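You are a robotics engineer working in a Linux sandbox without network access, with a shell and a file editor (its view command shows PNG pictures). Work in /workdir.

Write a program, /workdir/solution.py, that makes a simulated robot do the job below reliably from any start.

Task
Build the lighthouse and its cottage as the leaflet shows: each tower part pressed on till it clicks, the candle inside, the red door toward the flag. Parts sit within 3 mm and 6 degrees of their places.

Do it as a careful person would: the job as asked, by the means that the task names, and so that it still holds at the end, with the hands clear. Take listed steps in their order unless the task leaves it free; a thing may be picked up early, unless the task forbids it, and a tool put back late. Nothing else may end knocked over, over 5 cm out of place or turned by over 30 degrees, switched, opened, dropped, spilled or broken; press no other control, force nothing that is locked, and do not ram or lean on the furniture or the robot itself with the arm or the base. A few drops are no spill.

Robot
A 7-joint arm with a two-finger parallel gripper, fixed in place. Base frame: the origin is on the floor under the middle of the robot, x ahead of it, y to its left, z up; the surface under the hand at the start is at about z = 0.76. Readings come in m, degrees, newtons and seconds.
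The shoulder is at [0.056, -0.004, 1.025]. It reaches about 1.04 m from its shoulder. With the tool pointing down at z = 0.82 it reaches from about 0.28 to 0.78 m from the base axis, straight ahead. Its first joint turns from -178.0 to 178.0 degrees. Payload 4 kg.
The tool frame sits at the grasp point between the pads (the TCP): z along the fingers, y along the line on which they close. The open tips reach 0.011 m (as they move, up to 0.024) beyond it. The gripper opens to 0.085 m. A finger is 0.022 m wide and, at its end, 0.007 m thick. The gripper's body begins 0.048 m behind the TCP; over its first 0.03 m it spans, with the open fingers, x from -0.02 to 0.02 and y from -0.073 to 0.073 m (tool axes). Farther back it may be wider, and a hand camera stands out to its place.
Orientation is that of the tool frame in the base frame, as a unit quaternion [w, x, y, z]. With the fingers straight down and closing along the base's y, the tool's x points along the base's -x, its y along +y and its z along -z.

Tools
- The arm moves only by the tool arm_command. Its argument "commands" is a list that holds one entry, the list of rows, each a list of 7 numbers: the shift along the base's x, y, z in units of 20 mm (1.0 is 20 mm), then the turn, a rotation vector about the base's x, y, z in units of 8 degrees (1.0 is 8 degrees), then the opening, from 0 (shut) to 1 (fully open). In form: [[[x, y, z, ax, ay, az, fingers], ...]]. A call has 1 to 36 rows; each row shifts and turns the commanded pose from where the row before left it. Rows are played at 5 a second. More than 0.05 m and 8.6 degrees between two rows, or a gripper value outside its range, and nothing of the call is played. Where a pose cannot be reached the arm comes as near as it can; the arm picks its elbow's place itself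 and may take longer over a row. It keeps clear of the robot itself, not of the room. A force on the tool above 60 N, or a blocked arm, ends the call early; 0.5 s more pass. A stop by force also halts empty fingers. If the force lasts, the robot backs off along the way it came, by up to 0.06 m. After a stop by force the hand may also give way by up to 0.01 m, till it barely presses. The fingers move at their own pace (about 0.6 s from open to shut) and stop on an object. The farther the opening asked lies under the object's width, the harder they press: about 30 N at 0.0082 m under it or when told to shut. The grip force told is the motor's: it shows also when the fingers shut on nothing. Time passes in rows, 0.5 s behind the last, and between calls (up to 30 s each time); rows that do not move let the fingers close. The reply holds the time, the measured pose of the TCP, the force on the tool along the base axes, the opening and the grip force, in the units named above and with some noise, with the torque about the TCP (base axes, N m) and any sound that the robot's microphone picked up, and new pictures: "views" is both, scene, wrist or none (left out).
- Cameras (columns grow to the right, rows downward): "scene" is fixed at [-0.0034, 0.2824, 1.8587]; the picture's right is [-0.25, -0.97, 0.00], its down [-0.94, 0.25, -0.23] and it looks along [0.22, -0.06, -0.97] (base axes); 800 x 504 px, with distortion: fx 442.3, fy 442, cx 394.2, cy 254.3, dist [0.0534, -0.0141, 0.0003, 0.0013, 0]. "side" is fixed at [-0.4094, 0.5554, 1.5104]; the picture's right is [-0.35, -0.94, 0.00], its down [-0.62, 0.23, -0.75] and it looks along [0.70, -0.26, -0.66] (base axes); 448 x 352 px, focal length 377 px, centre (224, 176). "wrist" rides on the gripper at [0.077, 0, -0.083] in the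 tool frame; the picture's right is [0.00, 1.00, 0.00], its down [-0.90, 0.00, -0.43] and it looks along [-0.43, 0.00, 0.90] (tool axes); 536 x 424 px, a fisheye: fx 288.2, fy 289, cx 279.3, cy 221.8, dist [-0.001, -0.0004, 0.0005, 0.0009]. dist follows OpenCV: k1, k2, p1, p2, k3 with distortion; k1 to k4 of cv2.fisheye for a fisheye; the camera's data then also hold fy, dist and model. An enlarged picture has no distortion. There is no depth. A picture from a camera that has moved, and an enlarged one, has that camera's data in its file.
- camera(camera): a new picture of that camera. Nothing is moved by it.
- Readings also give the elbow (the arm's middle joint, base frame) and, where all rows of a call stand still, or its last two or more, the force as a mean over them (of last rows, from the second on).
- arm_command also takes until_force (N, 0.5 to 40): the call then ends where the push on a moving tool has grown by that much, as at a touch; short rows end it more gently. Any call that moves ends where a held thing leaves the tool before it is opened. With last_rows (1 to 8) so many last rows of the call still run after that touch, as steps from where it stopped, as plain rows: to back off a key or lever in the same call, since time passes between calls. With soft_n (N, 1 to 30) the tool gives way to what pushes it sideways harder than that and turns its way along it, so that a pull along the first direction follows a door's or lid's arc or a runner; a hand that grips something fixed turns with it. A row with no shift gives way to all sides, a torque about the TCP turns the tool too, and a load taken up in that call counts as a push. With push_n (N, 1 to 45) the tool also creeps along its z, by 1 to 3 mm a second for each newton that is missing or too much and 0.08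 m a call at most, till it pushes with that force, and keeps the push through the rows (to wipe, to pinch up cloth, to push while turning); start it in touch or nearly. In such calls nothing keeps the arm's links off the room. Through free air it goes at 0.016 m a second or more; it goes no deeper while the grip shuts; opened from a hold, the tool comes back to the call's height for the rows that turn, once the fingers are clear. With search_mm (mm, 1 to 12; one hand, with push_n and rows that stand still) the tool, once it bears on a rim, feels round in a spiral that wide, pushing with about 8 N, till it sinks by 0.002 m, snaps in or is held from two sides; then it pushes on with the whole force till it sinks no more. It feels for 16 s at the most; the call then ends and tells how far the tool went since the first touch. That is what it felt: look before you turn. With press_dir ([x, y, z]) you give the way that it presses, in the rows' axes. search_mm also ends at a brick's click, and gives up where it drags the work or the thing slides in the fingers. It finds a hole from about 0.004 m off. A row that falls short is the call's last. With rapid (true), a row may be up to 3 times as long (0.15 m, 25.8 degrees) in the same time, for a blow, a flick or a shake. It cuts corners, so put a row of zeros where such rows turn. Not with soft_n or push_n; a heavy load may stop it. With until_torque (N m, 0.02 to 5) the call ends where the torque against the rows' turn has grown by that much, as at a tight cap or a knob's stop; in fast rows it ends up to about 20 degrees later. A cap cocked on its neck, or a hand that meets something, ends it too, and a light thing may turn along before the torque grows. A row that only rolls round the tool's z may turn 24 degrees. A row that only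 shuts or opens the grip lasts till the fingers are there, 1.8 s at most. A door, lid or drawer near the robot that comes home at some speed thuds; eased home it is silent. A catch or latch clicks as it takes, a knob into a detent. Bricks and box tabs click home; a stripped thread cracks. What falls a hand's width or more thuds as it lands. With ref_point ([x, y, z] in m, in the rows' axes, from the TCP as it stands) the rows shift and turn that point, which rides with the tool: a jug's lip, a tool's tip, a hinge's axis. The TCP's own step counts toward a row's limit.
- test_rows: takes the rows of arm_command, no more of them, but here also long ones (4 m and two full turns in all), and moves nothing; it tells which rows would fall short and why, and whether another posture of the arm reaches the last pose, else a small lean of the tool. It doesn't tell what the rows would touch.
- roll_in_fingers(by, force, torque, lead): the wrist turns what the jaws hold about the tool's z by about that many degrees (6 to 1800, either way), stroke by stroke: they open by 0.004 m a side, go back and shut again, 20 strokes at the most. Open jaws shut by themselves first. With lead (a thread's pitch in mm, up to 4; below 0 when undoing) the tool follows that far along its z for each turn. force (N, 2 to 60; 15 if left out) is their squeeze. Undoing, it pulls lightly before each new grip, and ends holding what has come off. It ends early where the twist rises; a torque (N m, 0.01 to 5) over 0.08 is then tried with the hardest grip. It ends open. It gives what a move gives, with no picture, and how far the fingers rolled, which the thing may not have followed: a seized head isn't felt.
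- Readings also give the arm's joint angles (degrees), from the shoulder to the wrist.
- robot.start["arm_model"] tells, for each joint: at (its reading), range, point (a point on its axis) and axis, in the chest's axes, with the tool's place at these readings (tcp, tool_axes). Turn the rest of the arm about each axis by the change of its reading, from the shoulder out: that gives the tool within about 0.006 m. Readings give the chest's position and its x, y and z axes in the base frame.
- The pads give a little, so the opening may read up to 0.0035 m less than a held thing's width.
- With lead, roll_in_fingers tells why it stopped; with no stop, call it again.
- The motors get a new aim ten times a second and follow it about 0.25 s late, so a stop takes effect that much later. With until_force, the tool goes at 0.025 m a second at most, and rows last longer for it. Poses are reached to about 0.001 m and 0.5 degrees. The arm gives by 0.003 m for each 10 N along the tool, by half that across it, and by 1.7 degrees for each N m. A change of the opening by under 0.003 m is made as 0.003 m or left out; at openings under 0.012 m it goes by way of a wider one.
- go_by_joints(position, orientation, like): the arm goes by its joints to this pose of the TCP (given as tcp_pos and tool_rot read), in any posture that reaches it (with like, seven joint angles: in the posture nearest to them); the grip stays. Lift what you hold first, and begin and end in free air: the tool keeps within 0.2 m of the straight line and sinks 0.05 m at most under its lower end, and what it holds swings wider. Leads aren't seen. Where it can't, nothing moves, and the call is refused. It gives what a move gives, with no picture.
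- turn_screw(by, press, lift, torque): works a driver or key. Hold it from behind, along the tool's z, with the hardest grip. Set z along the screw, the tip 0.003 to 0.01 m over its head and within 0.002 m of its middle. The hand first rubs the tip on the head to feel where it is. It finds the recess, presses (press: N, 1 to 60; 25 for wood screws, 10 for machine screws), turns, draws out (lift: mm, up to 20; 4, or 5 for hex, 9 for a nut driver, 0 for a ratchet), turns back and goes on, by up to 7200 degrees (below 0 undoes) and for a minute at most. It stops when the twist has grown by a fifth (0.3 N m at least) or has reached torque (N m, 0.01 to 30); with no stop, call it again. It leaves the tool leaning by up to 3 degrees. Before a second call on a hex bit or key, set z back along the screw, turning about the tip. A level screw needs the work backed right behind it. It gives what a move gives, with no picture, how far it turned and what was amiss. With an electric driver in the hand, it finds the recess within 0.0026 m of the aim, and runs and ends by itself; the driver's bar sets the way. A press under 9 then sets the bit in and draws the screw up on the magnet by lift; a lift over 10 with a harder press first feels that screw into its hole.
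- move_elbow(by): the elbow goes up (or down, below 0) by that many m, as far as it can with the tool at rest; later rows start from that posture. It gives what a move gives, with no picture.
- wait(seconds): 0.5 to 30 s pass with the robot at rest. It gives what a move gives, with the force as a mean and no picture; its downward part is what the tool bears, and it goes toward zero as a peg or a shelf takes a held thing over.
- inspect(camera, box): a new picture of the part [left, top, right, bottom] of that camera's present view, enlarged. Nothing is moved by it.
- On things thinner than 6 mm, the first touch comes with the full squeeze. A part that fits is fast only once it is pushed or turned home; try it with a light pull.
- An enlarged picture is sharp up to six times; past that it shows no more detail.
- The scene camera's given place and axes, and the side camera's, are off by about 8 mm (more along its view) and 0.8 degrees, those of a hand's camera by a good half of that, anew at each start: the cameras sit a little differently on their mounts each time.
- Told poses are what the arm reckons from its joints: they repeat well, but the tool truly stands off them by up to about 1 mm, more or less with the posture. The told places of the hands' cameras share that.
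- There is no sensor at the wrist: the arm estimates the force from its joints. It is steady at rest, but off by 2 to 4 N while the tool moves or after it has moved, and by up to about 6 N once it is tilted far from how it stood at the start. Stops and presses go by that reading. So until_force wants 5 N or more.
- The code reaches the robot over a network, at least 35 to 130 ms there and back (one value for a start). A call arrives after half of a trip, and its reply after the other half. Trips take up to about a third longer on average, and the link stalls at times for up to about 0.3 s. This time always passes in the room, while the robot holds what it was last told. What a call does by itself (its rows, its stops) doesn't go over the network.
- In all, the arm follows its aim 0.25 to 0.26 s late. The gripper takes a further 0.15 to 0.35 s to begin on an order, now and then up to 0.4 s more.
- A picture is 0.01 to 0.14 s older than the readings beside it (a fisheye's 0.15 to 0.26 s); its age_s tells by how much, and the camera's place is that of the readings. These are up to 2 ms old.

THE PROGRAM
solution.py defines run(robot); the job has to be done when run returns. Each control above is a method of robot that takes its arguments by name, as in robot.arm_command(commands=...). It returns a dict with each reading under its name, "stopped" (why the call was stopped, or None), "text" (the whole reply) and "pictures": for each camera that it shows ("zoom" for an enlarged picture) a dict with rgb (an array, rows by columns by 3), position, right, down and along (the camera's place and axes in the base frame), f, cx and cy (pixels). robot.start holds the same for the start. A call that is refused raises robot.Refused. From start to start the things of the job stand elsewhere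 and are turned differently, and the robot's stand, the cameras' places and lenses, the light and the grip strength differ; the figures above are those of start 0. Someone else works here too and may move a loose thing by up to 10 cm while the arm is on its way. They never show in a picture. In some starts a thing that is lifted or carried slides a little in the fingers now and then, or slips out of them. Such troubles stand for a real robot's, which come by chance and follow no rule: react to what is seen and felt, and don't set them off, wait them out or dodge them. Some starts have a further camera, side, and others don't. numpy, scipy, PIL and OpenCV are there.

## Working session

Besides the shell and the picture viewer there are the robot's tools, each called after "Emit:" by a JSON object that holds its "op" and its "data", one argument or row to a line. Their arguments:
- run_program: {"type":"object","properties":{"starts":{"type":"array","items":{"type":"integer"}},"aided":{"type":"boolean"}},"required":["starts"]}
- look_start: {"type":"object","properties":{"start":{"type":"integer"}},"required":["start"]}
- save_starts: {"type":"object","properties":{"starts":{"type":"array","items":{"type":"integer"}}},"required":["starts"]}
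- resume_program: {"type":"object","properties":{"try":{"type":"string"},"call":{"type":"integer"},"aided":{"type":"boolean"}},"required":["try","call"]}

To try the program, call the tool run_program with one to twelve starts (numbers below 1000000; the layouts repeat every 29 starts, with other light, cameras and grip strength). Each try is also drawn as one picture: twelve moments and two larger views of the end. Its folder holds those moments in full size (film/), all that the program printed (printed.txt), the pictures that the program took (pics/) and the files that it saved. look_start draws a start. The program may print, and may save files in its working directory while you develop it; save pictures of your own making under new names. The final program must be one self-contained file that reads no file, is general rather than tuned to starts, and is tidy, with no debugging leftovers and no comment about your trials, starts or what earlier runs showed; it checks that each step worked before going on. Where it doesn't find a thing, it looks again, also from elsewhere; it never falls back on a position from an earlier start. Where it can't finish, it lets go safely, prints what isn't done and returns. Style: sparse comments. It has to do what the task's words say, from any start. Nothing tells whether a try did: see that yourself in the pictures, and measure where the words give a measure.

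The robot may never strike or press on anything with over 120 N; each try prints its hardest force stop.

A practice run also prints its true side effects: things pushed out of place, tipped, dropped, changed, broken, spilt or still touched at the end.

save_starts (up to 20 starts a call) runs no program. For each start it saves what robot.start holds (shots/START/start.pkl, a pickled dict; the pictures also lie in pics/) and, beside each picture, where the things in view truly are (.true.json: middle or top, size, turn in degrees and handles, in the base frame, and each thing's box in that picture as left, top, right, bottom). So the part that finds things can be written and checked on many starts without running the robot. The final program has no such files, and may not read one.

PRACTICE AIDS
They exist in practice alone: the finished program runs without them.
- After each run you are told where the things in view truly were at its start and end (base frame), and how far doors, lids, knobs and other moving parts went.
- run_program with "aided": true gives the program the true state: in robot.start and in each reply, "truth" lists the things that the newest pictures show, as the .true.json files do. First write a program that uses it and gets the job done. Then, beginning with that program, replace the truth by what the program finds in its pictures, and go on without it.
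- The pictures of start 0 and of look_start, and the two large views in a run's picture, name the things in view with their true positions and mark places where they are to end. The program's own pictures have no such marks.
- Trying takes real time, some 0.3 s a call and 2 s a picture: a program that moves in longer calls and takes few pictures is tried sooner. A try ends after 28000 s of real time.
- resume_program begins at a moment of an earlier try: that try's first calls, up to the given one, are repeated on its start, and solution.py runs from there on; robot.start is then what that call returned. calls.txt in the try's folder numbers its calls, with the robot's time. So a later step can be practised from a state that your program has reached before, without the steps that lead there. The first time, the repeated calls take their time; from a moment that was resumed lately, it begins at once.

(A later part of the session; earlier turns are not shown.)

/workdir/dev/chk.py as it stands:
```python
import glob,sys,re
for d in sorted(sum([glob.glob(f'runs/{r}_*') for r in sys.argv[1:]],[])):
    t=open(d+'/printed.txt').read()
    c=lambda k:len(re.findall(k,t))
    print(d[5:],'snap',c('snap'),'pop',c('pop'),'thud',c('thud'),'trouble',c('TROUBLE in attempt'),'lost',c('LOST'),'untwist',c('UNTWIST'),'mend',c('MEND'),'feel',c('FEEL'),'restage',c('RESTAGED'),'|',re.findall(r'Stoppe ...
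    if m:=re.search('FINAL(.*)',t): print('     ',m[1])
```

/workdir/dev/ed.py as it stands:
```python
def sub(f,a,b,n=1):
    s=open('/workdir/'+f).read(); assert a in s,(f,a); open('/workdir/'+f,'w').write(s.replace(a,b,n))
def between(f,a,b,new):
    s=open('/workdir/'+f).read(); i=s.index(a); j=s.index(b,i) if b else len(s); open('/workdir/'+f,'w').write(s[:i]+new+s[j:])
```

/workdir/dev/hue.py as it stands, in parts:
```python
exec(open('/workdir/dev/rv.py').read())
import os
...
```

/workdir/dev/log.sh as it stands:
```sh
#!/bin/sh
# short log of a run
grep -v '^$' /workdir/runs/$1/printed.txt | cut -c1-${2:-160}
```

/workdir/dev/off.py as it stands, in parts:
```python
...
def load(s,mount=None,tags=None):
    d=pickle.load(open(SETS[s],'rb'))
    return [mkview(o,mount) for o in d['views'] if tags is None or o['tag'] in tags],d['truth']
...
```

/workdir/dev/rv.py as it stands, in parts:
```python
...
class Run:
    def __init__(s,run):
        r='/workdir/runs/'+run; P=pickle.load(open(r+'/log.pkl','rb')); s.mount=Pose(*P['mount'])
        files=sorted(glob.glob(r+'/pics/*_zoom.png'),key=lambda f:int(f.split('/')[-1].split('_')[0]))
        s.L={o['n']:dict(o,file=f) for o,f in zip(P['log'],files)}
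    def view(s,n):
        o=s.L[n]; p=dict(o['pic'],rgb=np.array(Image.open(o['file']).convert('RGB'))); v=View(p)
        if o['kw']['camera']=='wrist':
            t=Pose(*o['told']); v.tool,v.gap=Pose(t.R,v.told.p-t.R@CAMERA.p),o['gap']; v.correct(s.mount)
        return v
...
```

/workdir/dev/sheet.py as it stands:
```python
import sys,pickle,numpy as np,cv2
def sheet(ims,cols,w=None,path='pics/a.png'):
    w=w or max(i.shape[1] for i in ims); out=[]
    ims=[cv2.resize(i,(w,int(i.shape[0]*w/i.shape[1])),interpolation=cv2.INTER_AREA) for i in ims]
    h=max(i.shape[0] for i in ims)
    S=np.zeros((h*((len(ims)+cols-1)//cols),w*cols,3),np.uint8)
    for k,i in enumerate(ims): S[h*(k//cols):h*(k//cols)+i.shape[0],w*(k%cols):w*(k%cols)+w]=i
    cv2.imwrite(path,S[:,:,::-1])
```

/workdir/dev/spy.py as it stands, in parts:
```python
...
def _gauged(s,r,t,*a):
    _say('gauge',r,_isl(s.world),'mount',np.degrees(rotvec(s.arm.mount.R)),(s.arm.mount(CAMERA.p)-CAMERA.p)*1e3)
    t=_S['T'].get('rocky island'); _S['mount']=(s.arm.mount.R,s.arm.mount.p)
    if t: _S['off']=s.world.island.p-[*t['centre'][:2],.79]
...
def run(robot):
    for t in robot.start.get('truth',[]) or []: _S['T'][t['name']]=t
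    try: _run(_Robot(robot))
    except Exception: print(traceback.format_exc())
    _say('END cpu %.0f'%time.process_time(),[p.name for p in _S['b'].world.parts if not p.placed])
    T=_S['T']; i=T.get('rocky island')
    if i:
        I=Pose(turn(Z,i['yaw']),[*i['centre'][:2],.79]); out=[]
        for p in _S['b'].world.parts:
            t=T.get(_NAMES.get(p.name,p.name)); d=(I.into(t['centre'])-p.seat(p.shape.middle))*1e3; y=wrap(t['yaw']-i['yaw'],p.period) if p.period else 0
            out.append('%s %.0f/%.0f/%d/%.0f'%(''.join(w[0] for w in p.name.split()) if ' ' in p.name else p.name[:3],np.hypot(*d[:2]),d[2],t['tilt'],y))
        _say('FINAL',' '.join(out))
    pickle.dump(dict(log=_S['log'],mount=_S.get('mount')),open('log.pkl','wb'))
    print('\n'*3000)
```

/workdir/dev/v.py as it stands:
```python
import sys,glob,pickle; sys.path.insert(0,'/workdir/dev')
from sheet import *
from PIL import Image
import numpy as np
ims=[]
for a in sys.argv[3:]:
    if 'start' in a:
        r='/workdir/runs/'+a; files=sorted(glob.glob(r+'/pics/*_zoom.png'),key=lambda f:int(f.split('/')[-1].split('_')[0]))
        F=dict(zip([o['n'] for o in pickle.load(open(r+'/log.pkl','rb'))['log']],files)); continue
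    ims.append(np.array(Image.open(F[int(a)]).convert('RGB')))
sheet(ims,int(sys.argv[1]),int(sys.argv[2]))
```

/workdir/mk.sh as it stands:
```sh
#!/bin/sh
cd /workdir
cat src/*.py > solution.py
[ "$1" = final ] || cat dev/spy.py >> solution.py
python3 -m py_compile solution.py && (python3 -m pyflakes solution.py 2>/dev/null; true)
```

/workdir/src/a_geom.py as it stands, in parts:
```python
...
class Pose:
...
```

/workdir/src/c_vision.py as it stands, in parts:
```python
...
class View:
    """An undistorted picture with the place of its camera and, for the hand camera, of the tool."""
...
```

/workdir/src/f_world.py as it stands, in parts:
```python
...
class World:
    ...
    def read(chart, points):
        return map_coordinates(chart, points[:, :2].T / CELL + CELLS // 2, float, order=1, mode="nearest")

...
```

Emit:
{"op": "save_starts", "data": {
  "starts": [2120,2121,2122,2123,2124,2125,2126,2127,2128,2129,2130,2131,2132,2133,2134,2135,2136,2137,2138,2139]
}}

```text
shots/2120: start.pkl, pics/000_scene.true.json, pics/000_wrist.true.json, pics/000_side.true.json
shots/2121: start.pkl, pics/000_scene.true.json, pics/000_wrist.true.json, pics/000_side.true.json
shots/2122: start.pkl, pics/000_scene.true.json, pics/000_wrist.true.json, pics/000_side.true.json
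shots/2123: start.pkl, pics/000_scene.true.json, pics/000_wrist.true.json, pics/000_side.true.json
shots/2124: start.pkl, pics/000_scene.true.json, pics/000_wrist.true.json, pics/000_side.true.json
shots/2125: start.pkl, pics/000_scene.true.json, pics/000_wrist.true.json, pics/000_side.true.json
shots/2126: start.pkl, pics/000_scene.true.json, pics/000_wrist.true.json, pics/000_side.true.json
shots/2127: start.pkl, pics/000_scene.true.json, pics/000_wrist.true.json, pics/000_side.true.json
shots/2128: start.pkl, pics/000_scene.true.json, pics/000_wrist.true.json, pics/000_side.true.json
shots/2129: start.pkl, pics/000_scene.true.json, pics/000_wrist.true.json, pics/000_side.true.json
shots/2130: start.pkl, pics/000_scene.true.json, pics/000_wrist.true.json, pics/000_side.true.json
shots/2131: start.pkl, pics/000_scene.true.json, pics/000_wrist.true.json, pics/000_side.true.json
shots/2132: start.pkl, pics/000_scene.true.json, pics/000_wrist.true.json, pics/000_side.true.json
shots/2133: start.pkl, pics/000_scene.true.json, pics/000_wrist.true.json, pics/000_side.true.json
shots/2134: start.pkl, pics/000_scene.true.json, pics/000_wrist.true.json, pics/000_side.true.json
shots/2135: start.pkl, pics/000_scene.true.json, pics/000_wrist.true.json, pics/000_side.true.json
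shots/2136: start.pkl, pics/000_scene.true.json, pics/000_wrist.true.json, pics/000_side.true.json
shots/2137: start.pkl, pics/000_scene.true.json, pics/000_wrist.true.json, pics/000_side.true.json
shots/2138: start.pkl, pics/000_scene.true.json, pics/000_wrist.true.json, pics/000_side.true.json
shots/2139: start.pkl, pics/000_scene.true.json, pics/000_wrist.true.json, pics/000_side.true.json
```

Emit:
{"op": "save_starts", "data": {
  "starts": [2140,2141,2142,2143,2144,2145,2146,2147,2148,2149,2150,2151,2152,2153,2154,2155,2156,2157,2158,2159]
}}

```text
shots/2140: start.pkl, pics/000_scene.true.json, pics/000_wrist.true.json, pics/000_side.true.json
shots/2141: start.pkl, pics/000_scene.true.json, pics/000_wrist.true.json, pics/000_side.true.json
shots/2142: start.pkl, pics/000_scene.true.json, pics/000_wrist.true.json, pics/000_side.true.json
shots/2143: start.pkl, pics/000_scene.true.json, pics/000_wrist.true.json, pics/000_side.true.json
shots/2144: start.pkl, pics/000_scene.true.json, pics/000_wrist.true.json, pics/000_side.true.json
shots/2145: start.pkl, pics/000_scene.true.json, pics/000_wrist.true.json, pics/000_side.true.json
shots/2146: start.pkl, pics/000_scene.true.json, pics/000_wrist.true.json, pics/000_side.true.json
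shots/2147: start.pkl, pics/000_scene.true.json, pics/000_wrist.true.json, pics/000_side.true.json
shots/2148: start.pkl, pics/000_scene.true.json, pics/000_wrist.true.json, pics/000_side.true.json
shots/2149: start.pkl, pics/000_scene.true.json, pics/000_wrist.true.json, pics/000_side.true.json
shots/2150: start.pkl, pics/000_scene.true.json, pics/000_wrist.true.json, pics/000_side.true.json
shots/2151: start.pkl, pics/000_scene.true.json, pics/000_wrist.true.json, pics/000_side.true.json
shots/2152: start.pkl, pics/000_scene.true.json, pics/000_wrist.true.json, pics/000_side.true.json
shots/2153: start.pkl, pics/000_scene.true.json, pics/000_wrist.true.json, pics/000_side.true.json
shots/2154: start.pkl, pics/000_scene.true.json, pics/000_wrist.true.json, pics/000_side.true.json
shots/2155: start.pkl, pics/000_scene.true.json, pics/000_wrist.true.json, pics/000_side.true.json
shots/2156: start.pkl, pics/000_scene.true.json, pics/000_wrist.true.json, pics/000_side.true.json
shots/2157: start.pkl, pics/000_scene.true.json, pics/000_wrist.true.json, pics/000_side.true.json
shots/2158: start.pkl, pics/000_scene.true.json, pics/000_wrist.true.json, pics/000_side.true.json
shots/2159: start.pkl, pics/000_scene.true.json, pics/000_wrist.true.json, pics/000_side.true.json
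```

```bash
cd /workdir; cat > dev/cam.py <<'E'
import glob,pickle,numpy as np,cv2
np.set_printoptions(precision=2,suppress=True,linewidth=200)
rows={}
for f in glob.glob('/workdir/shots/*/start.pkl'):
    s=int(f.split('/')[-2]); S=pickle.load(open(f,'rb')); o=[]
    for cam in ('wrist','scene'):
        im=S['pictures'][cam]['rgb'].astype(np.float32)
        L=np.log(cv2.GaussianBlur(im,(0,0),1)+8); h=L[...,::2]-L[...,1:2]
        m=cv2.erode((np.linalg.norm(h-[-.25,-.69],axis=2)<.3).astype(np.uint8),np.ones((5,5)))>0
        c=np.median(h[m],0)-[-.25,-.69] if m.sum()>100 else [np.nan]*2
        g=im[...,1]; G=lambda s:np.hypot(*np.gradient(cv2.GaussianBlur(g,(0,0),s)))
        g0,g2=G(.5),G(2.5); e=g2>np.percentile(g2,97)
        sharp=np.median(cv2.dilate(g0,np.ones((5,5)))[e]/g2[e])
        cl=cv2.erode((np.linalg.norm(h-[-1.1,.62],axis=2)<.3).astype(np.uint8),np.ones((7,7)))>0
        noise=np.std((g-cv2.GaussianBlur(g,(0,0),1.5))[cl])
        o+=[*c,np.median(g[m]) if m.sum()>100 else np.nan,sharp,noise]
    rows[s]=o+['side' in S['pictures'],*S['tcp_pos']]
K=np.array(list(rows)); A=np.array(list(rows.values()),float); print(len(K))
for j,n in enumerate('w_r w_b w_lum w_sharp w_noise s_r s_b s_lum s_sharp s_noise side x y z'.split()):
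    ok=~np.isnan(A[:,j]); k,a=K[ok],A[ok,j]; i=np.argsort(a)
    print('%-8s n%d med %.2f sd %.3f low'%(n,ok.sum(),np.median(a),a.std()),*['%d:%.2f'%(k[t],a[t]) for t in i[:4]],'high',*['%d:%.2f'%(k[t],a[t]) for t in i[-4:]])
E
python3 -W ignore dev/cam.py
```

```text
185
w_r      n184 med 0.01 sd 0.030 low 2073:-0.08 2072:-0.07 2126:-0.05 2146:-0.05 high 2097:0.08 2091:0.09 2082:0.11 1104:0.13
w_b      n184 med 0.03 sd 0.031 low 1104:-0.06 2080:-0.05 2101:-0.04 2:-0.04 high 2057:0.09 2015:0.09 2054:0.11 2126:0.12
w_lum    n184 med 158.50 sd 17.287 low 2080:112.00 2024:120.00 2154:121.00 2146:122.00 high 36:206.00 7:206.00 2066:207.00 18:209.00
w_sharp  n185 med 3.23 sd 0.402 low 2002:2.46 2154:2.46 2125:2.49 2136:2.52 high 27:4.03 2126:4.04 2064:4.07 2112:4.12
w_noise  n185 med 1.69 sd 0.418 low 2096:0.88 2020:0.94 2158:0.95 19:0.97 high 2068:2.59 2098:2.61 2028:2.81 2126:3.29
s_r      n185 med -0.01 sd 0.028 low 2086:-0.11 2052:-0.09 2073:-0.07 2057:-0.07 high 2102:0.04 2121:0.05 2103:0.06 2058:0.08
s_b      n185 med -0.02 sd 0.028 low 2094:-0.08 2058:-0.07 2109:-0.07 2113:-0.06 high 2028:0.04 2008:0.05 2131:0.05 2015:0.06
s_lum    n185 med 126.00 sd 15.220 low 2124:96.00 2083:98.00 2145:102.00 2135:102.00 high 2091:160.00 2121:169.00 2150:170.00 2063:172.00
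s_sharp  n185 med 3.76 sd 0.324 low 2118:3.23 7:3.25 19:3.29 2070:3.33 high 2143:4.39 2045:4.39 2017:4.39 2108:4.43
s_noise  n185 med 1.70 sd 0.435 low 19:0.99 2044:1.00 2035:1.03 2088:1.04 high 13:2.70 2042:2.74 2073:2.78 2115:2.79
side     n185 med 1.00 sd 0.000 low 2094:1.00 2100:1.00 3:1.00 2019:1.00 high 2115:1.00 2086:1.00 2149:1.00 2153:1.00
x        n185 med 0.32 sd 0.168 low 2075:-0.14 2104:-0.12 2028:-0.08 2084:-0.06 high 2033:0.52 2135:0.54 2005:0.54 2053:0.54
y        n185 med 0.31 sd 0.133 low 2124:-0.04 36:0.00 2098:0.00 0:0.02 high 2113:0.46 2015:0.46 2054:0.46 2121:0.48
z        n185 med 1.07 sd 0.031 low 2075:1.01 2051:1.01 2065:1.01 2031:1.01 high 2070:1.11 2128:1.12 2114:1.12 2026:1.12
```

```bash
cd /workdir; sed -i "s/_say('gauge',r,_isl(s.world),/_say('gauge',r,_isl(s.world),'cast',s.arm.cast*100,/; s/_S\['mount'\]=(s.arm.mount.R,s.arm.mount.p)/_S['mount']=(s.arm.mount.R,s.arm.mount.p); _S['cast']=s.arm.cast/; s/mount=_S.get('mount'))/mount=_S.get('mount'),cast=_S.get('cast'))/" dev/spy.py
python3 - <<'E'
exec(open('/workdir/dev/ed.py').read())
sub('dev/rv.py',"s.mount=Pose(*P['mount'])","s.mount=Pose(*P['mount']); s.cast=P.get('cast',0.)")
sub('dev/rv.py',"v=View(p)","v=View(p,s.cast if o['kw']['camera']=='wrist' else 0.)")
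E
./mk.sh
```

```text
(no output)
```

Emit:
{"op": "run_program", "data": {
  "starts": [1104,2082,2091,2073,2126,2054,2080,2154,2002,2066,2028,2086],
  "aided": true
}}

```text
start 1104: the program ran to its end; ended at 884 s after 596 calls; force stops 0; side effects: none; picture: runs/053_start1104/film.png
truly, at the start (base frame, m): rocky island middle [0.373, 0.472, 0.78], turned -45.0 degrees; battery candle middle [0.425, 0.252, 0.785], turned -173.0 degrees; white cottage middle [0.556, 0.271, 0.787], turned 146.0 degrees; blue cottage roof middle [0.64, 0.078, 0.779], turned 42.0 degrees; yellow flag pole middle [0.663, 0.16, 0.773], turned -138.0 degrees; large white storey middle [0.229, 0.631, 0.788], turned -50.0 degrees; large red storey middle [0.167, 0.532, 0.788], turned -135.0 degrees; small white storey middle [0.101, 0.723, 0.788], turned -102.0 degrees; small red storey middle [0.095, 0.591, 0.788], turned -149.0 degrees; blue gallery middle [0.135, 0.65, 0.781], turned -50.0 degrees; clear lantern middle [0.562, 0.372, 0.788], turned -72.0 degrees; red dome middle [0.666, 0.236, 0.788], turned -53.0 degrees; tower board middle [0.135, 0.65, 0.764], turned -50.0 degrees
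truly, at the end (base frame, m): rocky island middle [0.373, 0.472, 0.78], turned -45.0 degrees; battery candle middle [0.348, 0.515, 0.957], turned -143.0 degrees; white cottage middle [0.412, 0.442, 0.808], turned -45.0 degrees; blue cottage roof middle [0.412, 0.441, 0.833], turned 135.0 degrees; yellow flag pole middle [0.361, 0.414, 0.822], turned -46.0 degrees; large white storey middle [0.348, 0.515, 0.814], turned -45.0 degrees; large red storey middle [0.348, 0.515, 0.846], turned -150.0 degrees; small white storey middle [0.348, 0.515, 0.878], turned -135.0 degrees; small red storey middle [0.348, 0.515, 0.91], turned -165.0 degrees; blue gallery middle [0.348, 0.515, 0.935], turned -66.0 degrees; clear lantern middle [0.348, 0.515, 0.96], turned -42.0 degrees; red dome middle [0.348, 0.515, 0.99], turned 38.0 degrees; lighthouse leaflet middle [0.558, 0.601, 0.893], turned -45.0 degrees; cottage board middle [0.578, 0.221, 0.775], turned -47.0 degrees; tower board middle [0.135, 0.65, 0.764], turned -50.0 degrees

start 2082: the program ran to its end; ended at 924 s after 615 calls; force stops 0; side effects: none; picture: runs/053_start2082/film.png
truly, at the start (base frame, m): rocky island middle [0.446, 0.35, 0.78], turned 42.0 degrees; battery candle middle [0.542, 0.209, 0.785], turned 2.0 degrees; white cottage middle [0.71, 0.142, 0.787], turned -120.0 degrees; blue cottage roof middle [0.671, -0.039, 0.782], turned 87.0 degrees; yellow flag pole middle [0.803, 0.126, 0.773], turned 168.0 degrees; large white storey middle [0.305, 0.574, 0.788], turned -45.0 degrees; large red storey middle [0.115, 0.545, 0.788], turned -65.0 degrees; small white storey middle [0.297, 0.465, 0.786], turned 122.0 degrees; small red storey middle [0.21, 0.397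, 0.784], turned -83.0 degrees; blue gallery middle [0.211, 0.616, 0.781], turned 101.0 degrees; clear lantern middle [0.699, 0.231, 0.788], turned -55.0 degrees; red dome middle [0.655, 0.085, 0.788], turned 52.0 degrees; cottage board middle [0.656, 0.136, 0.775], turned -45.0 degrees
truly, at the end (base frame, m): rocky island middle [0.446, 0.35, 0.78], turned 42.0 degrees; battery candle middle [0.402, 0.326, 0.957], turned 29.0 degrees; white cottage middle [0.478, 0.387, 0.808], turned 43.0 degrees; blue cottage roof middle [0.479, 0.387, 0.833], turned 42.0 degrees; yellow flag pole middle [0.504, 0.335, 0.822], turned 43.0 degrees; large white storey middle [0.402, 0.326, 0.814], turned -47.0 degrees; large red storey middle [0.402, 0.326, 0.846], turned -98.0 degrees; small white storey middle [0.402, 0.326, 0.878], turned 42.0 degrees; small red storey middle [0.402, 0.326, 0.91], turned -104.0 degrees; blue gallery middle [0.402, 0.326, 0.935], turned 68.0 degrees; clear lantern middle [0.402, 0.326, 0.96], turned -29.0 degrees; red dome middle [0.402, 0.326, 0.99], turned 94.0 degrees; lighthouse leaflet middle [0.629, 0.53, 0.893], turned -45.0 degrees; cottage board middle [0.656, 0.136, 0.775], turned -45.0 degrees; tower board middle [0.21, 0.585, 0.764], turned -45.0 degrees

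start 2091: the program ran to its end; ended at 857 s after 577 calls; force stops 0; side effects: none; picture: runs/053_start2091/film.png
truly, at the start (base frame, m): rocky island middle [0.484, 0.365, 0.78], turned 48.0 degrees; battery candle middle [0.72, 0.292, 0.785], turned -4.0 degrees; white cottage middle [0.75, 0.169, 0.787], turned -10.0 degrees; blue cottage roof middle [0.716, 0.009, 0.782], turned 163.0 degrees; yellow flag pole middle [0.84, 0.027, 0.764], turned 174.0 degrees; large white storey middle [0.34, 0.561, 0.788], turned -102.0 degrees; large red storey middle [0.185, 0.524, 0.788], turned -112.0 degrees; small white storey middle [0.365, 0.46, 0.786], turned -131.0 degrees; small red storey middle [0.113, 0.57, 0.786], turned 151.0 degrees; blue gallery middle [0.266, 0.643, 0.781], turned -13.0 degrees; clear lantern middle [0.534, 0.147, 0.784], turned -12.0 degrees; red dome middle [0.662, 0.248, 0.788], turned 56.0 degrees; cottage board middle [0.726, 0.14, 0.775], turned -45.0 degrees
truly, at the end (base frame, m): rocky island middle [0.484, 0.365, 0.78], turned 48.0 degrees; battery candle middle [0.443, 0.337, 0.957], turned 14.0 degrees; white cottage middle [0.512, 0.406, 0.808], turned 48.0 degrees; blue cottage roof middle [0.513, 0.406, 0.833], turned 48.0 degrees; yellow flag pole middle [0.543, 0.357, 0.822], turned 49.0 degrees; large white storey middle [0.443, 0.337, 0.814], turned -132.0 degrees; large red storey middle [0.443, 0.337, 0.846], turned -154.0 degrees; small white storey middle [0.443, 0.337, 0.878], turned 138.0 degrees; small red storey middle [0.443, 0.337, 0.91], turned 129.0 degrees; blue gallery middle [0.443, 0.337, 0.935], turned -55.0 degrees; clear lantern middle [0.443, 0.337, 0.96],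 turned 17.0 degrees; red dome middle [0.443, 0.337, 0.99], turned 75.0 degrees; lighthouse leaflet middle [0.7, 0.53, 0.893], turned -45.0 degrees; cottage board middle [0.726, 0.14, 0.775], turned -45.0 degrees; tower board middle [0.285, 0.594, 0.764], turned -41.0 degrees

start 2073: the program ran to its end; ended at 916 s after 593 calls; force stops 0; side effects: none; picture: runs/053_start2073/film.png
truly, at the start (base frame, m): rocky island middle [0.321, 0.409, 0.78], turned 122.0 degrees; battery candle middle [0.429, 0.259, 0.78], turned 51.0 degrees; white cottage middle [0.669, 0.262, 0.787], turned -67.0 degrees; blue cottage roof middle [0.61, 0.056, 0.782], turned -36.0 degrees; yellow flag pole middle [0.699, 0.192, 0.773], turned -82.0 degrees; large white storey middle [0.223, 0.62, 0.788], turned -53.0 degrees; large red storey middle [0.026, 0.612, 0.788], turned -1.0 degrees; small white storey middle [0.129, 0.751, 0.788], turned -45.0 degrees; small red storey middle [0.093, 0.52, 0.787], turned -1.0 degrees; blue gallery middle [0.139, 0.655, 0.781], turned -45.0 degrees; clear lantern middle [0.466, 0.201, 0.788], turned -21.0 degrees; red dome middle [0.536, 0.164, 0.788], turned -147.0 degrees; tower board middle [0.139, 0.655, 0.764], turned -45.0 degrees; lighthouse leaflet middle [0.558, 0.601, 0.893], turned -45.0 degrees
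truly, at the end (base frame, m): rocky island middle [0.321, 0.41, 0.78], turned 122.0 degrees; battery candle middle [0.337, 0.362, 0.957], turned 145.0 degrees; white cottage middle [0.291, 0.448, 0.808], turned 122.0 degrees; blue cottage roof middle [0.291, 0.447, 0.833], turned -58.0 degrees; yellow flag pole middle [0.347, 0.463, 0.822], turned 121.0 degrees; large white storey middle [0.337, 0.362, 0.814], turned -59.0 degrees; large red storey middle [0.337, 0.362, 0.846], turned -43.0 degrees; small white storey middle [0.337, 0.362, 0.878], turned -58.0 degrees; small red storey middle [0.337, 0.362, 0.91], turned -7.0 degrees; blue gallery middle [0.337, 0.362, 0.935], turned -73.0 degrees; clear lantern middle [0.337, 0.362, 0.96], turned -3.0 degrees; red dome middle [0.337, 0.362, 0.99], turned -115.0 degrees; lighthouse leaflet middle [0.558, 0.601, 0.893], turned -45.0 degrees; tower board middle [0.139, 0.655, 0.764], turned -45.0 degrees; cottage board middle [0.59, 0.194, 0.775], turned -52.0 degrees; striped menu card middle [0.274, 0.848, 0.802], turned -10.0 degrees

start 2126: the program ran to its end; ended at 1027 s after 677 calls; force stops 0; side effects: none; picture: runs/053_start2126/film.png
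truly, at the start (base frame, m): rocky island middle [0.505, 0.349, 0.78], turned 140.0 degrees; battery candle middle [0.606, 0.103, 0.785], turned -120.0 degrees; white cottage middle [0.769, 0.139, 0.787], turned 78.0 degrees; blue cottage roof middle [0.788, 0.013, 0.782], turned 170.0 degrees; yellow flag pole middle [0.891, 0.105, 0.764], turned 119.0 degrees; large white storey middle [0.414, 0.517, 0.787], turned -70.0 degrees; large red storey middle [0.128, 0.614, 0.788], turned 63.0 degrees; small white storey middle [0.233, 0.673, 0.788], turned -92.0 degrees; small red storey middle [0.163, 0.545, 0.788], turned -127.0 degrees; blue gallery middle [0.309, 0.579, 0.781], turned -170.0 degrees; clear lantern middle [0.72, 0.252, 0.788], turned -127.0 degrees; red dome middle [0.673, 0.094, 0.788], turned -45.0 degrees; cottage board middle [0.726, 0.14, 0.775], turned -45.0 degrees
truly, at the end (base frame, m): rocky island middle [0.505, 0.349, 0.78], turned 140.0 degrees; battery candle middle [0.534, 0.309, 0.957], turned -100.0 degrees; white cottage middle [0.464, 0.376, 0.808], turned 140.0 degrees; blue cottage roof middle [0.465, 0.376, 0.833], turned 140.0 degrees; yellow flag pole middle [0.513, 0.409, 0.822], turned 137.0 degrees; large white storey middle [0.534, 0.309, 0.814], turned -131.0 degrees; large red storey middle [0.534, 0.309, 0.846], turned 22.0 degrees; small white storey middle [0.534, 0.309, 0.878], turned -130.0 degrees; small red storey middle [0.534, 0.309, 0.91], turned -169.0 degrees; blue gallery middle [0.534, 0.309, 0.935], turned 163.0 degrees; clear lantern middle [0.534, 0.309, 0.96], turned -107.0 degrees; red dome middle [0.534, 0.309, 0.99], turned -19.0 degrees; lighthouse leaflet middle [0.7, 0.53, 0.893], turned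 -45.0 degrees; tower board middle [0.281, 0.585, 0.764], turned -45.0 degrees; cottage board middle [0.726, 0.14, 0.775], turned -45.0 degrees

start 2054: the program ran to its end; ended at 1203 s after 629 calls; force stops 0; side effects: none; picture: runs/053_start2054/film.png
truly, at the start (base frame, m): rocky island middle [0.417, 0.436, 0.78], turned -126.0 degrees; battery candle middle [0.573, 0.115, 0.785], turned -41.0 degrees; white cottage middle [0.624, 0.257, 0.787], turned 3.0 degrees; blue cottage roof middle [0.645, 0.105, 0.782], turned 60.0 degrees; yellow flag pole middle [0.799, 0.201, 0.776], turned -174.0 degrees; large white storey middle [0.281, 0.658, 0.788], turned -45.0 degrees; large red storey middle [0.067, 0.693, 0.788], turned -82.0 degrees; small white storey middle [0.128, 0.786, 0.788], turned 40.0 degrees; small red storey middle [0.211, 0.526, 0.788], turned -22.0 degrees; blue gallery middle [0.154, 0.624, 0.781], turned -113.0 degrees; clear lantern middle [0.542, 0.324, 0.788], turned -1.0 degrees; red dome middle [0.543, 0.2, 0.788], turned 150.0 degrees; tower board middle [0.185, 0.669, 0.764], turned -45.0 degrees
truly, at the end (base frame, m): rocky island middle [0.417, 0.436, 0.78], turned -126.0 degrees; battery candle middle [0.455, 0.469, 0.957], turned -15.0 degrees; white cottage middle [0.394, 0.393, 0.808], turned -126.0 degrees; blue cottage roof middle [0.394, 0.393, 0.833], turned 54.0 degrees; yellow flag pole middle [0.358, 0.439, 0.822], turned -125.0 degrees; large white storey middle [0.455, 0.468, 0.814], turned -35.0 degrees; large red storey middle [0.455, 0.468, 0.846], turned -133.0 degrees; small white storey middle [0.455, 0.468, 0.878], turned -35.0 degrees; small red storey middle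 [0.455, 0.468, 0.91], turned -58.0 degrees; blue gallery middle [0.455, 0.468, 0.935], turned -150.0 degrees; clear lantern middle [0.455, 0.468, 0.96], turned 7.0 degrees; red dome middle [0.455, 0.468, 0.99], turned 174.0 degrees; cottage board middle [0.616, 0.239, 0.775], turned -46.0 degrees; lighthouse leaflet middle [0.594, 0.636, 0.893], turned -45.0 degrees; tower board middle [0.185, 0.669, 0.764], turned -45.0 degrees

start 2080: the program ran to its end; ended at 934 s after 605 calls; force stops 0; side effects: none; picture: runs/053_start2080/film.png
truly, at the start (base frame, m): rocky island middle [0.419, 0.288, 0.78], turned -137.0 degrees; battery candle middle [0.781, 0.104, 0.785], turned 24.0 degrees; white cottage middle [0.624, 0.112, 0.787], turned 141.0 degrees; blue cottage roof middle [0.722, -0.074, 0.78], turned -31.0 degrees; yellow flag pole middle [0.756, 0.205, 0.764], turned 35.0 degrees; large white storey middle [0.324, 0.46, 0.788], turned 67.0 degrees; large red storey middle [0.099, 0.549, 0.788], turned 56.0 degrees; small white storey middle [0.157, 0.639, 0.786], turned 128.0 degrees; small red storey middle [0.147, 0.416, 0.788], turned -158.0 degrees; blue gallery middle [0.222, 0.503, 0.781], turned -48.0 degrees; clear lantern middle [0.582, 0.164, 0.788], turned 35.0 degrees; red dome middle [0.588, 0.05, 0.788], turned 120.0 degrees; lighthouse leaflet middle [0.629, 0.46, 0.893], turned -45.0 degrees; cottage board middle [0.655, 0.069, 0.775], turned -45.0 degrees
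truly, at the end (base frame, m): rocky island middle [0.419, 0.288, 0.78], turned -137.0 degrees; battery candle middle [0.462, 0.312, 0.957], turned -9.0 degrees; white cottage middle [0.387, 0.25, 0.808], turned -137.0 degrees; blue cottage roof middle [0.387, 0.25, 0.833], turned -138.0 degrees; yellow flag pole middle [0.361, 0.303, 0.822], turned -137.0 degrees; large white storey middle [0.462, 0.312, 0.813], turned 42.0 degrees; large red storey middle [0.462, 0.312, 0.845], turned 9.0 degrees; small white storey middle [0.462, 0.312, 0.877], turned 43.0 degrees; small red storey middle [0.462, 0.312, 0.91], turned 155.0 degrees; blue gallery middle [0.462, 0.312, 0.935], turned -80.0 degrees; clear lantern middle [0.462, 0.312, 0.959], turned 47.0 degrees; red dome middle [0.462, 0.312, 0.989], turned 148.0 degrees; cottage board middle [0.655, 0.069, 0.775], turned -45.0 degrees; tower board middle [0.222, 0.503, 0.764], turned -48.0 degrees; lighthouse leaflet middle [0.629, 0.46, 0.893], turned -45.0 degrees

start 2154: the program ran to its end; ended at 995 s after 659 calls; force stops 0; side effects: none; picture: runs/053_start2154/film.png
truly, at the start (base frame, m): rocky island middle [0.369, 0.513, 0.78], turned -47.0 degrees; battery candle middle [0.613, 0.242, 0.785], turned -54.0 degrees; white cottage middle [0.553, 0.432, 0.787], turned -65.0 degrees; blue cottage roof middle [0.643, 0.165, 0.781], turned -104.0 degrees; yellow flag pole middle [0.629, 0.362, 0.77], turned 92.0 degrees; large white storey middle [0.26, 0.709, 0.788], turned -42.0 degrees; large red storey middle [0.016, 0.717, 0.788], turned -65.0 degrees; small white storey middle [0.161, 0.783, 0.788], turned 101.0 degrees; small red storey middle [0.208, 0.612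, 0.788], turned 124.0 degrees; blue gallery middle [0.116, 0.656, 0.781], turned 122.0 degrees; clear lantern middle [0.533, 0.314, 0.788], turned 36.0 degrees; red dome middle [0.502, 0.206, 0.788], turned 1.0 degrees
truly, at the end (base frame, m): rocky island middle [0.37, 0.511, 0.78], turned -48.0 degrees; battery candle middle [0.346, 0.555, 0.957], turned -10.0 degrees; white cottage middle [0.407, 0.479, 0.808], turned -48.0 degrees; blue cottage roof middle [0.407, 0.48, 0.833], turned -48.0 degrees; yellow flag pole middle [0.354, 0.453, 0.822], turned -50.0 degrees; large white storey middle [0.346, 0.555, 0.814], turned -47.0 degrees; large red storey middle [0.346, 0.555, 0.846], turned -96.0 degrees; small white storey middle [0.346, 0.555, 0.878], turned 43.0 degrees; small red storey middle [0.346, 0.555, 0.91], turned 108.0 degrees; blue gallery middle [0.346, 0.555, 0.935], turned 107.0 degrees; clear lantern middle [0.346, 0.555, 0.96], turned 64.0 degrees; red dome middle [0.346, 0.555, 0.99], turned 46.0 degrees; cottage board middle [0.561, 0.283, 0.775], turned -49.0 degrees; lighthouse leaflet middle [0.558, 0.672, 0.893], turned -45.0 degrees; tower board middle [0.164, 0.715, 0.764], turned -42.0 degrees

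start 2002: the program ran to its end; ended at 962 s after 629 calls; force stops 0; side effects: none; picture: runs/053_start2002/film.png
truly, at the start (base frame, m): rocky island middle [0.479, 0.396, 0.78], turned -37.0 degrees; battery candle middle [0.66, 0.108, 0.785], turned 155.0 degrees; white cottage middle [0.689, 0.198, 0.787], turned -149.0 degrees; blue cottage roof middle [0.724, 0.036, 0.782], turned 50.0 degrees; yellow flag pole middle [0.791, 0.105, 0.77], turned 72.0 degrees; large white storey middle [0.351, 0.623, 0.788], turned -43.0 degrees; large red storey middle [0.198, 0.643, 0.788], turned 170.0 degrees; small white storey middle [0.161, 0.722, 0.788], turned -149.0 degrees; small red storey middle [0.298, 0.467, 0.787], turned -80.0 degrees; blue gallery middle [0.175, 0.529, 0.779], turned -133.0 degrees; clear lantern middle [0.717, 0.287, 0.788], turned 13.0 degrees; red dome middle [0.587, 0.12, 0.788], turned -135.0 degrees
truly, at the end (base frame, m): rocky island middle [0.479, 0.396, 0.78], turned -37.0 degrees; battery candle middle [0.448, 0.435, 0.957], turned 168.0 degrees; white cottage middle [0.522, 0.372, 0.808], turned -37.0 degrees; blue cottage roof middle [0.522, 0.371, 0.833], turned 143.0 degrees; yellow flag pole middle [0.475, 0.337, 0.822], turned -37.0 degrees; large white storey middle [0.448, 0.435, 0.813], turned -38.0 degrees; large red storey middle [0.448, 0.435, 0.845], turned 135.0 degrees; small white storey middle [0.448, 0.435, 0.877], turned 144.0 degrees; small red storey middle [0.448, 0.435, 0.91], turned -174.0 degrees; blue gallery middle [0.448, 0.435, 0.935], turned -150.0 degrees; clear lantern middle [0.448, 0.435, 0.959], turned 36.0 degrees; red dome middle [0.448, 0.435, 0.989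], turned -113.0 degrees; cottage board middle [0.691, 0.175, 0.775], turned -45.0 degrees; lighthouse leaflet middle [0.664, 0.566, 0.893], turned -45.0 degrees; tower board middle [0.255, 0.631, 0.764], turned -43.0 degrees

start 2066: the program ran to its end; ended at 926 s after 593 calls; force stops 0; side effects: none; picture: runs/053_start2066/film.png
truly, at the start (base frame, m): rocky island middle [0.526, 0.366, 0.78], turned -44.0 degrees; battery candle middle [0.769, 0.211, 0.785], turned -67.0 degrees; white cottage middle [0.742, 0.156, 0.787], turned -65.0 degrees; blue cottage roof middle [0.73, 0.024, 0.782], turned -136.0 degrees; yellow flag pole middle [0.575, 0.141, 0.77], turned -69.0 degrees; large white storey middle [0.423, 0.532, 0.787], turned -128.0 degrees; large red storey middle [0.121, 0.629, 0.786], turned -57.0 degrees; small white storey middle [0.234, 0.679, 0.788], turned 90.0 degrees; small red storey middle [0.201, 0.533, 0.788], turned -173.0 degrees; blue gallery middle [0.323, 0.455, 0.781], turned 35.0 degrees; clear lantern middle [0.698, 0.254, 0.788], turned -91.0 degrees; red dome middle [0.661, 0.065, 0.788], turned -53.0 degrees; tower board middle [0.283, 0.592, 0.764], turned -42.0 degrees
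truly, at the end (base frame, m): rocky island middle [0.526, 0.366, 0.78], turned -44.0 degrees; battery candle middle [0.5, 0.408, 0.957], turned -36.0 degrees; white cottage middle [0.565, 0.336, 0.808], turned -44.0 degrees; blue cottage roof middle [0.565, 0.336, 0.833], turned -44.0 degrees; yellow flag pole middle [0.515, 0.307, 0.822], turned -43.0 degrees; large white storey middle [0.5, 0.408, 0.814], turned -45.0 degrees; large red storey middle [0.5, 0.408, 0.846], turned -76.0 degrees; small white storey middle [0.5, 0.408, 0.878], turned 46.0 degrees; small red storey middle [0.5, 0.408, 0.91], turned 159.0 degrees; blue gallery middle [0.5, 0.408, 0.935], turned 21.0 degrees; clear lantern middle [0.5, 0.408, 0.96], turned -60.0 degrees; red dome middle [0.5, 0.408, 0.99], turned -7.0 degrees; lighthouse leaflet middle [0.7, 0.53, 0.893], turned -45.0 degrees; cottage board middle [0.734, 0.135, 0.775], turned -47.0 degrees; tower board middle [0.283, 0.592, 0.764], turned -42.0 degrees

start 2028: the program ran to its end; ended at 872 s after 566 calls; force stops 0; side effects: none; picture: runs/053_start2028/film.png
truly, at the start (base frame, m): rocky island middle [0.395, 0.417, 0.78], turned -132.0 degrees; battery candle middle [0.515, 0.248, 0.785], turned 82.0 degrees; white cottage middle [0.619, 0.171, 0.787], turned 108.0 degrees; blue cottage roof middle [0.587, 0.068, 0.782], turned 155.0 degrees; yellow flag pole middle [0.481, 0.302, 0.772], turned 115.0 degrees; large white storey middle [0.26, 0.63, 0.788], turned -42.0 degrees; large red storey middle [0.089, 0.747, 0.788], turned -94.0 degrees; small white storey middle [0.112, 0.605, 0.788], turned -149.0 degrees; small red storey middle [0.16, 0.524, 0.788], turned 175.0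 degrees; blue gallery middle [0.013, 0.66, 0.781], turned 159.0 degrees; clear lantern middle [0.547, 0.359, 0.788], turned 25.0 degrees; red dome middle [0.482, 0.173, 0.788], turned -94.0 degrees
truly, at the end (base frame, m): rocky island middle [0.395, 0.417, 0.78], turned -132.0 degrees; battery candle middle [0.436, 0.445, 0.957], turned 100.0 degrees; white cottage middle [0.367, 0.376, 0.808], turned -132.0 degrees; blue cottage roof middle [0.367, 0.376, 0.833], turned 48.0 degrees; yellow flag pole middle [0.336, 0.426, 0.822], turned -133.0 degrees; large white storey middle [0.436, 0.445, 0.813], turned -42.0 degrees; large red storey middle [0.436, 0.445, 0.845], turned -137.0 degrees; small white storey middle [0.436, 0.445, 0.878], turned 138.0 degrees; small red storey middle [0.436, 0.445, 0.91], turned 148.0 degrees; blue gallery middle [0.436, 0.445, 0.935], turned 117.0 degrees; clear lantern middle [0.436, 0.445, 0.959], turned 43.0 degrees; red dome middle [0.436, 0.445, 0.989], turned -61.0 degrees; cottage board middle [0.571, 0.205, 0.775], turned -50.0 degrees; lighthouse leaflet middle [0.558, 0.601, 0.893], turned -45.0 degrees; tower board middle [0.166, 0.657, 0.764], turned -44.0 degrees

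start 2086: the program ran to its end; ended at 902 s after 577 calls; force stops 0; side effects: none; picture: runs/053_start2086/film.png
truly, at the start (base frame, m): rocky island middle [0.395, 0.417, 0.78], turned -132.0 degrees; battery candle middle [0.515, 0.248, 0.785], turned 82.0 degrees; white cottage middle [0.619, 0.171, 0.787], turned 108.0 degrees; blue cottage roof middle [0.587, 0.068, 0.782], turned 155.0 degrees; yellow flag pole middle [0.481, 0.302, 0.772], turned 115.0 degrees; large white storey middle [0.26, 0.63, 0.788], turned -42.0 degrees; large red storey middle [0.089, 0.747, 0.788], turned -94.0 degrees; small white storey middle [0.112, 0.605, 0.788], turned -149.0 degrees; small red storey middle [0.16, 0.524, 0.788], turned 175.0 degrees; blue gallery middle [0.013, 0.66, 0.781], turned 159.0 degrees; clear lantern middle [0.547, 0.359, 0.788], turned 25.0 degrees; red dome middle [0.482, 0.173, 0.788], turned -94.0 degrees; tower board middle [0.166, 0.657, 0.764], turned -44.0 degrees
truly, at the end (base frame, m): rocky island middle [0.395, 0.417, 0.78], turned -132.0 degrees; battery candle middle [0.436, 0.445, 0.957], turned 100.0 degrees; white cottage middle [0.367, 0.376, 0.808], turned -131.0 degrees; blue cottage roof middle [0.368, 0.376, 0.833], turned 49.0 degrees; yellow flag pole middle [0.336, 0.425, 0.822], turned -132.0 degrees; large white storey middle [0.436, 0.445, 0.814], turned -41.0 degrees; large red storey middle [0.436, 0.445, 0.846], turned -136.0 degrees; small white storey middle [0.436, 0.445, 0.878], turned 140.0 degrees; small red storey middle [0.436, 0.445, 0.91], turned 149.0 degrees; blue gallery middle [0.436, 0.445, 0.935], turned 118.0 degrees; clear lantern middle [0.436, 0.445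, 0.96], turned 43.0 degrees; red dome middle [0.436, 0.445, 0.99], turned -58.0 degrees; cottage board middle [0.571, 0.205, 0.775], turned -50.0 degrees; lighthouse leaflet middle [0.558, 0.601, 0.893], turned -45.0 degrees; tower board middle [0.166, 0.657, 0.764], turned -44.0 degrees
```

```bash
cd /workdir; python3 dev/chk.py 053 | cut -c1-150 | grep -v "^   "; for r in runs/053*; do grep -H -E "gauge|survey|TROUBLE in att|LOST|END cpu" $r/printed.txt | sed 's/runs.053_start//; s/.printed.txt//; s/ mount.*//' | cut -c1-130; done
```

```text
053_start1104 snap 7 pop 0 thud 0 trouble 0 lost 0 untwist 3 mend 0 feel 0 restage 1 | []
053_start2002 snap 7 pop 0 thud 1 trouble 1 lost 1 untwist 4 mend 0 feel 0 restage 1 | []
053_start2028 snap 7 pop 0 thud 0 trouble 0 lost 0 untwist 6 mend 0 feel 0 restage 0 | []
053_start2054 snap 7 pop 0 thud 0 trouble 1 lost 7 untwist 3 mend 0 feel 0 restage 0 | []
053_start2066 snap 7 pop 0 thud 0 trouble 1 lost 1 untwist 4 mend 0 feel 1 restage 0 | []
053_start2073 snap 7 pop 0 thud 0 trouble 0 lost 0 untwist 4 mend 0 feel 0 restage 1 | []
053_start2080 snap 8 pop 1 thud 0 trouble 0 lost 1 untwist 5 mend 0 feel 1 restage 0 | []
053_start2082 snap 7 pop 0 thud 0 trouble 1 lost 0 untwist 6 mend 0 feel 0 restage 1 | []
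053_start2086 snap 7 pop 0 thud 0 trouble 1 lost 0 untwist 6 mend 0 feel 0 restage 0 | []
053_start2091 snap 7 pop 0 thud 0 trouble 0 lost 0 untwist 3 mend 0 feel 0 restage 1 | []
053_start2126 snap 9 pop 2 thud 0 trouble 0 lost 0 untwist 5 mend 1 feel 1 restage 1 | []
053_start2154 snap 8 pop 1 thud 0 trouble 0 lost 1 untwist 4 mend 1 feel 0 restage 1 | []
1104:  17   22 gauge True [ 1.7 -1.8  0.8] -0.0 cast [10.1 -9.6]
1104:  32   41 survey 37s boards 2 holder True missing []
1104: 596  884 END cpu 75 []
2002:  18   23 gauge True [ 0.5 -0.2  0.1] 0.2 cast [ 1.5 -0.3]
2002:  33   42 survey 41s boards 2 holder True missing []
2002: 315  507 TROUBLE in attempt : the arm was stopped on its way
2002: 328  523  LOST small white storey
2002: 629  962 END cpu 83 []
2028:  19   27 gauge True [-0.  -0.7  0.2] -0.1 cast [-1.4  1.2]
2028:  34   45 survey 33s boards 2 holder True missing []
2028: 566  872 END cpu 69 []
2054:  17   24 gauge True [-1.3 -1.   0.2] -0.0 cast [-2.5  5.6]
2054:  32   44 survey 59s boards 2 holder True missing []
2054:  78  146  LOST flag
2054:  90  192  LOST flag
2054:  96  229  LOST flag
2054: 102  263  LOST flag
2054: 114  298  LOST flag
2054: 120  326  LOST flag
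2054: 132  382  LOST flag
2054: 162  478 TROUBLE in attempt : the fingers met something
2054: 629 1203 END cpu 308 []
2066:  17   24 gauge True [-0.4 -1.7  1. ] -0.2 cast [ 4.3 -0.8]
2066:  32   43 survey 35s boards 2 holder True missing []
2066: 242  402 TROUBLE in attempt : it has moved
2066: 248  409  LOST large red storey
2066: 593  925 END cpu 74 []
2073:  17   25 gauge True [-0.1  1.2  0.5] 0.1 cast [-7.9  4. ]
2073:  32   46 survey 31s boards 2 holder True missing []
2073: 593  916 END cpu 69 []
2080:  17   22 gauge True [-0.9 -0.9  0.6] -0.3 cast [-1.5 -3.9]
2080:  34   46 survey 67s boards 2 holder True missing []
2080:  80  145  LOST flag
2080: 605  934 END cpu 114 []
2082:  19   30 gauge True [ 0.2 -0.3 -0.2] 0.3 cast [10.2 -2. ]
2082:  34   48 survey 33s boards 2 holder True missing []
2082:  43   89 TROUBLE in attempt : it has moved
2082: 615  924 END cpu 73 []
2086:  17   23 gauge True [-2.3  0.8  0.1] 0.6 cast [-1.5 -0.1]
2086:  32   41 survey 32s boards 2 holder True missing []
2086:  91  158 TROUBLE in attempt : the arm was stopped on its way
2086: 577  902 END cpu 69 []
2091:  19   30 gauge True [0.4 0.2 0.7] 0.2 cast [ 8.  -1.8]
2091:  34   50 survey 34s boards 2 holder True missing []
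2091: 577  857 END cpu 71 []
2126:  19   31 gauge True [-0.9 -0.4 -0.1] -0.4 cast [-7.4  8.4]
2126:  34   50 survey 33s boards 2 holder True missing []
2126: 677 1027 END cpu 75 []
2154:  17   23 gauge True [ 0.6 -0.7  0.1] -0.0 cast [ 1.4 -3.4]
2154:  32   40 survey 53s boards 2 holder True missing []
2154:  74  124  LOST lantern
2154: 659  995 END cpu 102 []
```

```bash
cd /workdir; dev/log.sh 053_start2054 150 | awk '$1>=70 && $1<=200'; echo; dev/log.sh 053_start2080 150 | awk '$1>=70 && $1<=100'; echo; dev/log.sh 053_start2086 150 | awk '$1>=74 && $1<=104'; python3 dev/v.py 5 310 053_start2054 $(python3 -c "
import pickle
print(*[o['n'] for o in pickle.load(open('/workdir/runs/053_start2054/log.pkl','rb'))['log'] if 72<o['n']<150 or 20<o['n']<33][:25])" | tee /dev/stderr)
```

```text
  72  135   refit True [-0.1 -0.1 -0.1] -0.0
  72  135  confirm cottage True d[ 0.2 -0.1  0.6] tilt 0.6/0 yaw -126/-126.0 0.60 seat [0.3 0.2 0.6 0.4]
  72  135 == flag
  78  146  LOST flag
  78  146  confirm flag False NO POSE 
  84  155  scan [371.8 733.  769.2] ['flag']
  90  192  LOST flag
  90  192  confirm flag False NO POSE 
  96  229  LOST flag
  96  229  confirm flag False NO POSE 
 102  263  LOST flag
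 102  263  confirm flag False NO POSE 
 108  272  scan [185.3 667.8 769.2] ['flag']
 114  298  LOST flag
 114  298  confirm flag False NO POSE 
 120  326  LOST flag
 120  326  confirm flag False NO POSE 
 126  350  scan [415.6 434.8 769.2] ['flag']
 132  382  LOST flag
 132  382  confirm flag False NO POSE 
 138  415  scan [ 25.3 822.3 769.2] ['flag']
 144  446  scan [616.2 240.  769.2] ['flag']
 150  459  confirm flag True d[-0.6  0.1  0.4] tilt 89.3/90 yaw -175/-174.0 0.51
 150  459  to_seat w13 pitch 60 tip [-1.  1. 36.] | tilt 30 roll -96 op 19 c1.16 | tilt 60 roll -38 op 31 c0.02 | 4.75 0.3s
 150  459  move w13 pitch 60 tip [-1.  1. 36.] | tilt 30 roll -96 op 19 c1.16 | tilt 60 roll -38 op 31 c0.02 | 4.75
 161  476   MET at [ -3.1 -17.4  29.6] F [-0.8 -2.3  1.9]
 162  478 TROUBLE in attempt : the fingers met something
 162  478 == flag
 167  493  UNTWIST [ 17.  22.   1.  58.   0. 100.  -2.]
 170  497  confirm flag True d[0.3 0.8 0.6] tilt 90.1/90 yaw -174/-174.0 0.54
 170  497  to_seat NONE 0.1s
 170  497  to_board NONE 0.4s
 170  497  to_seat w13 pitch 60 tip [-0.  0. 36.] | tilt 32 roll -96 op 19 c1.09 | tilt 60 roll -33 op 31 c0.00 | 6.15 0.2s
 170  497  move w13 pitch 60 tip [-0.  0. 36.] | tilt 32 roll -96 op 19 c1.09 | tilt 60 roll -33 op 31 c0.00 | 6.15
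 176  507  reach d[0.6 0.9 0.2] tilt 90.1/90 yaw -174/-174.0 tool err [ 0.3 -0.4  1. ] F [ 1.8 -2.8  3. ] q [  4.  76.   6.  27. -38.  72. -75.]
 177  508  took gap 12.4
 181  518  island True [-1.  -0.5  0.3] -0.0 0.62
 182  518  grasp change [-1.1  1.5  3.4] [ 8.3 -1.  -4.9] 0.56 d[ 1.   1.  -3.5] tilt 1.0/0 yaw -116/-115.0
 185  522  grasp change [ 0.3 -0.  -0.1] [ 0.1  0.1 -0. ] 0.56 d[ 1.6  0.3 -2.9] tilt 0.3/1 yaw -126/-125.0
 187  524  lined up [ 0.   0.1 20.5] 0.4 F [1.3 0.  3.3]
 191  532    creep [ 0.4  0.4 -2.5] 0.4 F [ 1.7 -1.9  6.2]
 191  532  slid True [ 0.4  0.4 -2.5] F [ 1.7 -1.9  6.2]
 192  533    eased [ 0.8  0.4 -2.9] F [-1.  -2.3  4.7]
 194  536 == flag
 199  556  UNTWIST [ 59.  21.   1.  59.  -0. 100.  -5.]

  74  135   refit True [-0.3  0.4 -0.7] -0.1
  74  135  confirm cottage True d[1.  0.7 0.3] tilt 0.6/0 yaw -137/-137.0 0.60 seat [0.2 0.6 0.6 0.2]
  74  135 == flag
  80  145  LOST flag
  80  145  confirm flag False NO POSE 
  86  154  scan [653.1 311.  769.6] ['flag']
  92  171  confirm flag True d[ 1.2 -0.1  0.2] tilt 90.2/90 yaw 35/35.0 0.55
  92  171  to_seat w13 pitch 60 tip [ 0.  1. 27.] | tilt 31 roll -70 op 31 c0.38 | tilt 60 roll 91 op 31 c0.00 | 4.32 0.7s
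  92  171  move w13 pitch 60 tip [ 0.  1. 27.] | tilt 31 roll -70 op 31 c0.38 | tilt 60 roll 91 op 31 c0.00 | 4.32

  79  137  confirm flag True d[1.1 1.3 0.3] tilt 90.1/90 yaw 115/115.0 0.50
  79  137  to_seat w13 pitch 60 tip [ 0. -1. 31.] | tilt 30 roll -6 op 31 c0.23 | tilt 60 roll -34 op 31 c0.02 | 4.06 0.6s
  79  137  move w13 pitch 60 tip [ 0. -1. 31.] | tilt 30 roll -6 op 31 c0.23 | tilt 60 roll -34 op 31 c0.02 | 4.06
  87  150  reach d[1.1 0.8 0.5] tilt 90.0/90 yaw 114/115.0 tool err [ 1.  -0.1  1.5] F [-0.2 -1.   3.2] q [ 25.  66. -15.  52.   5.  92. -10.]
  88  152  took gap 12.9
  91  158    stop: row 18: the arm was blocked (arm near the robot's body) heard: None F [1.2, 1.2, -0.9] gap 0.0129
  91  158 TROUBLE in travel : the arm was stopped on its way
  91  158 TROUBLE in attempt : the arm was stopped on its way
  99  172    creep [ 0.9 -0.1 -0.5] 0.2 F [-2.2 -2.9  5.7]
 102  176 == flag23 26 29 32 75 78 81 84 87 90 93 96 99 102 105 108 111 114 117 120 123 126 129 132 135
```

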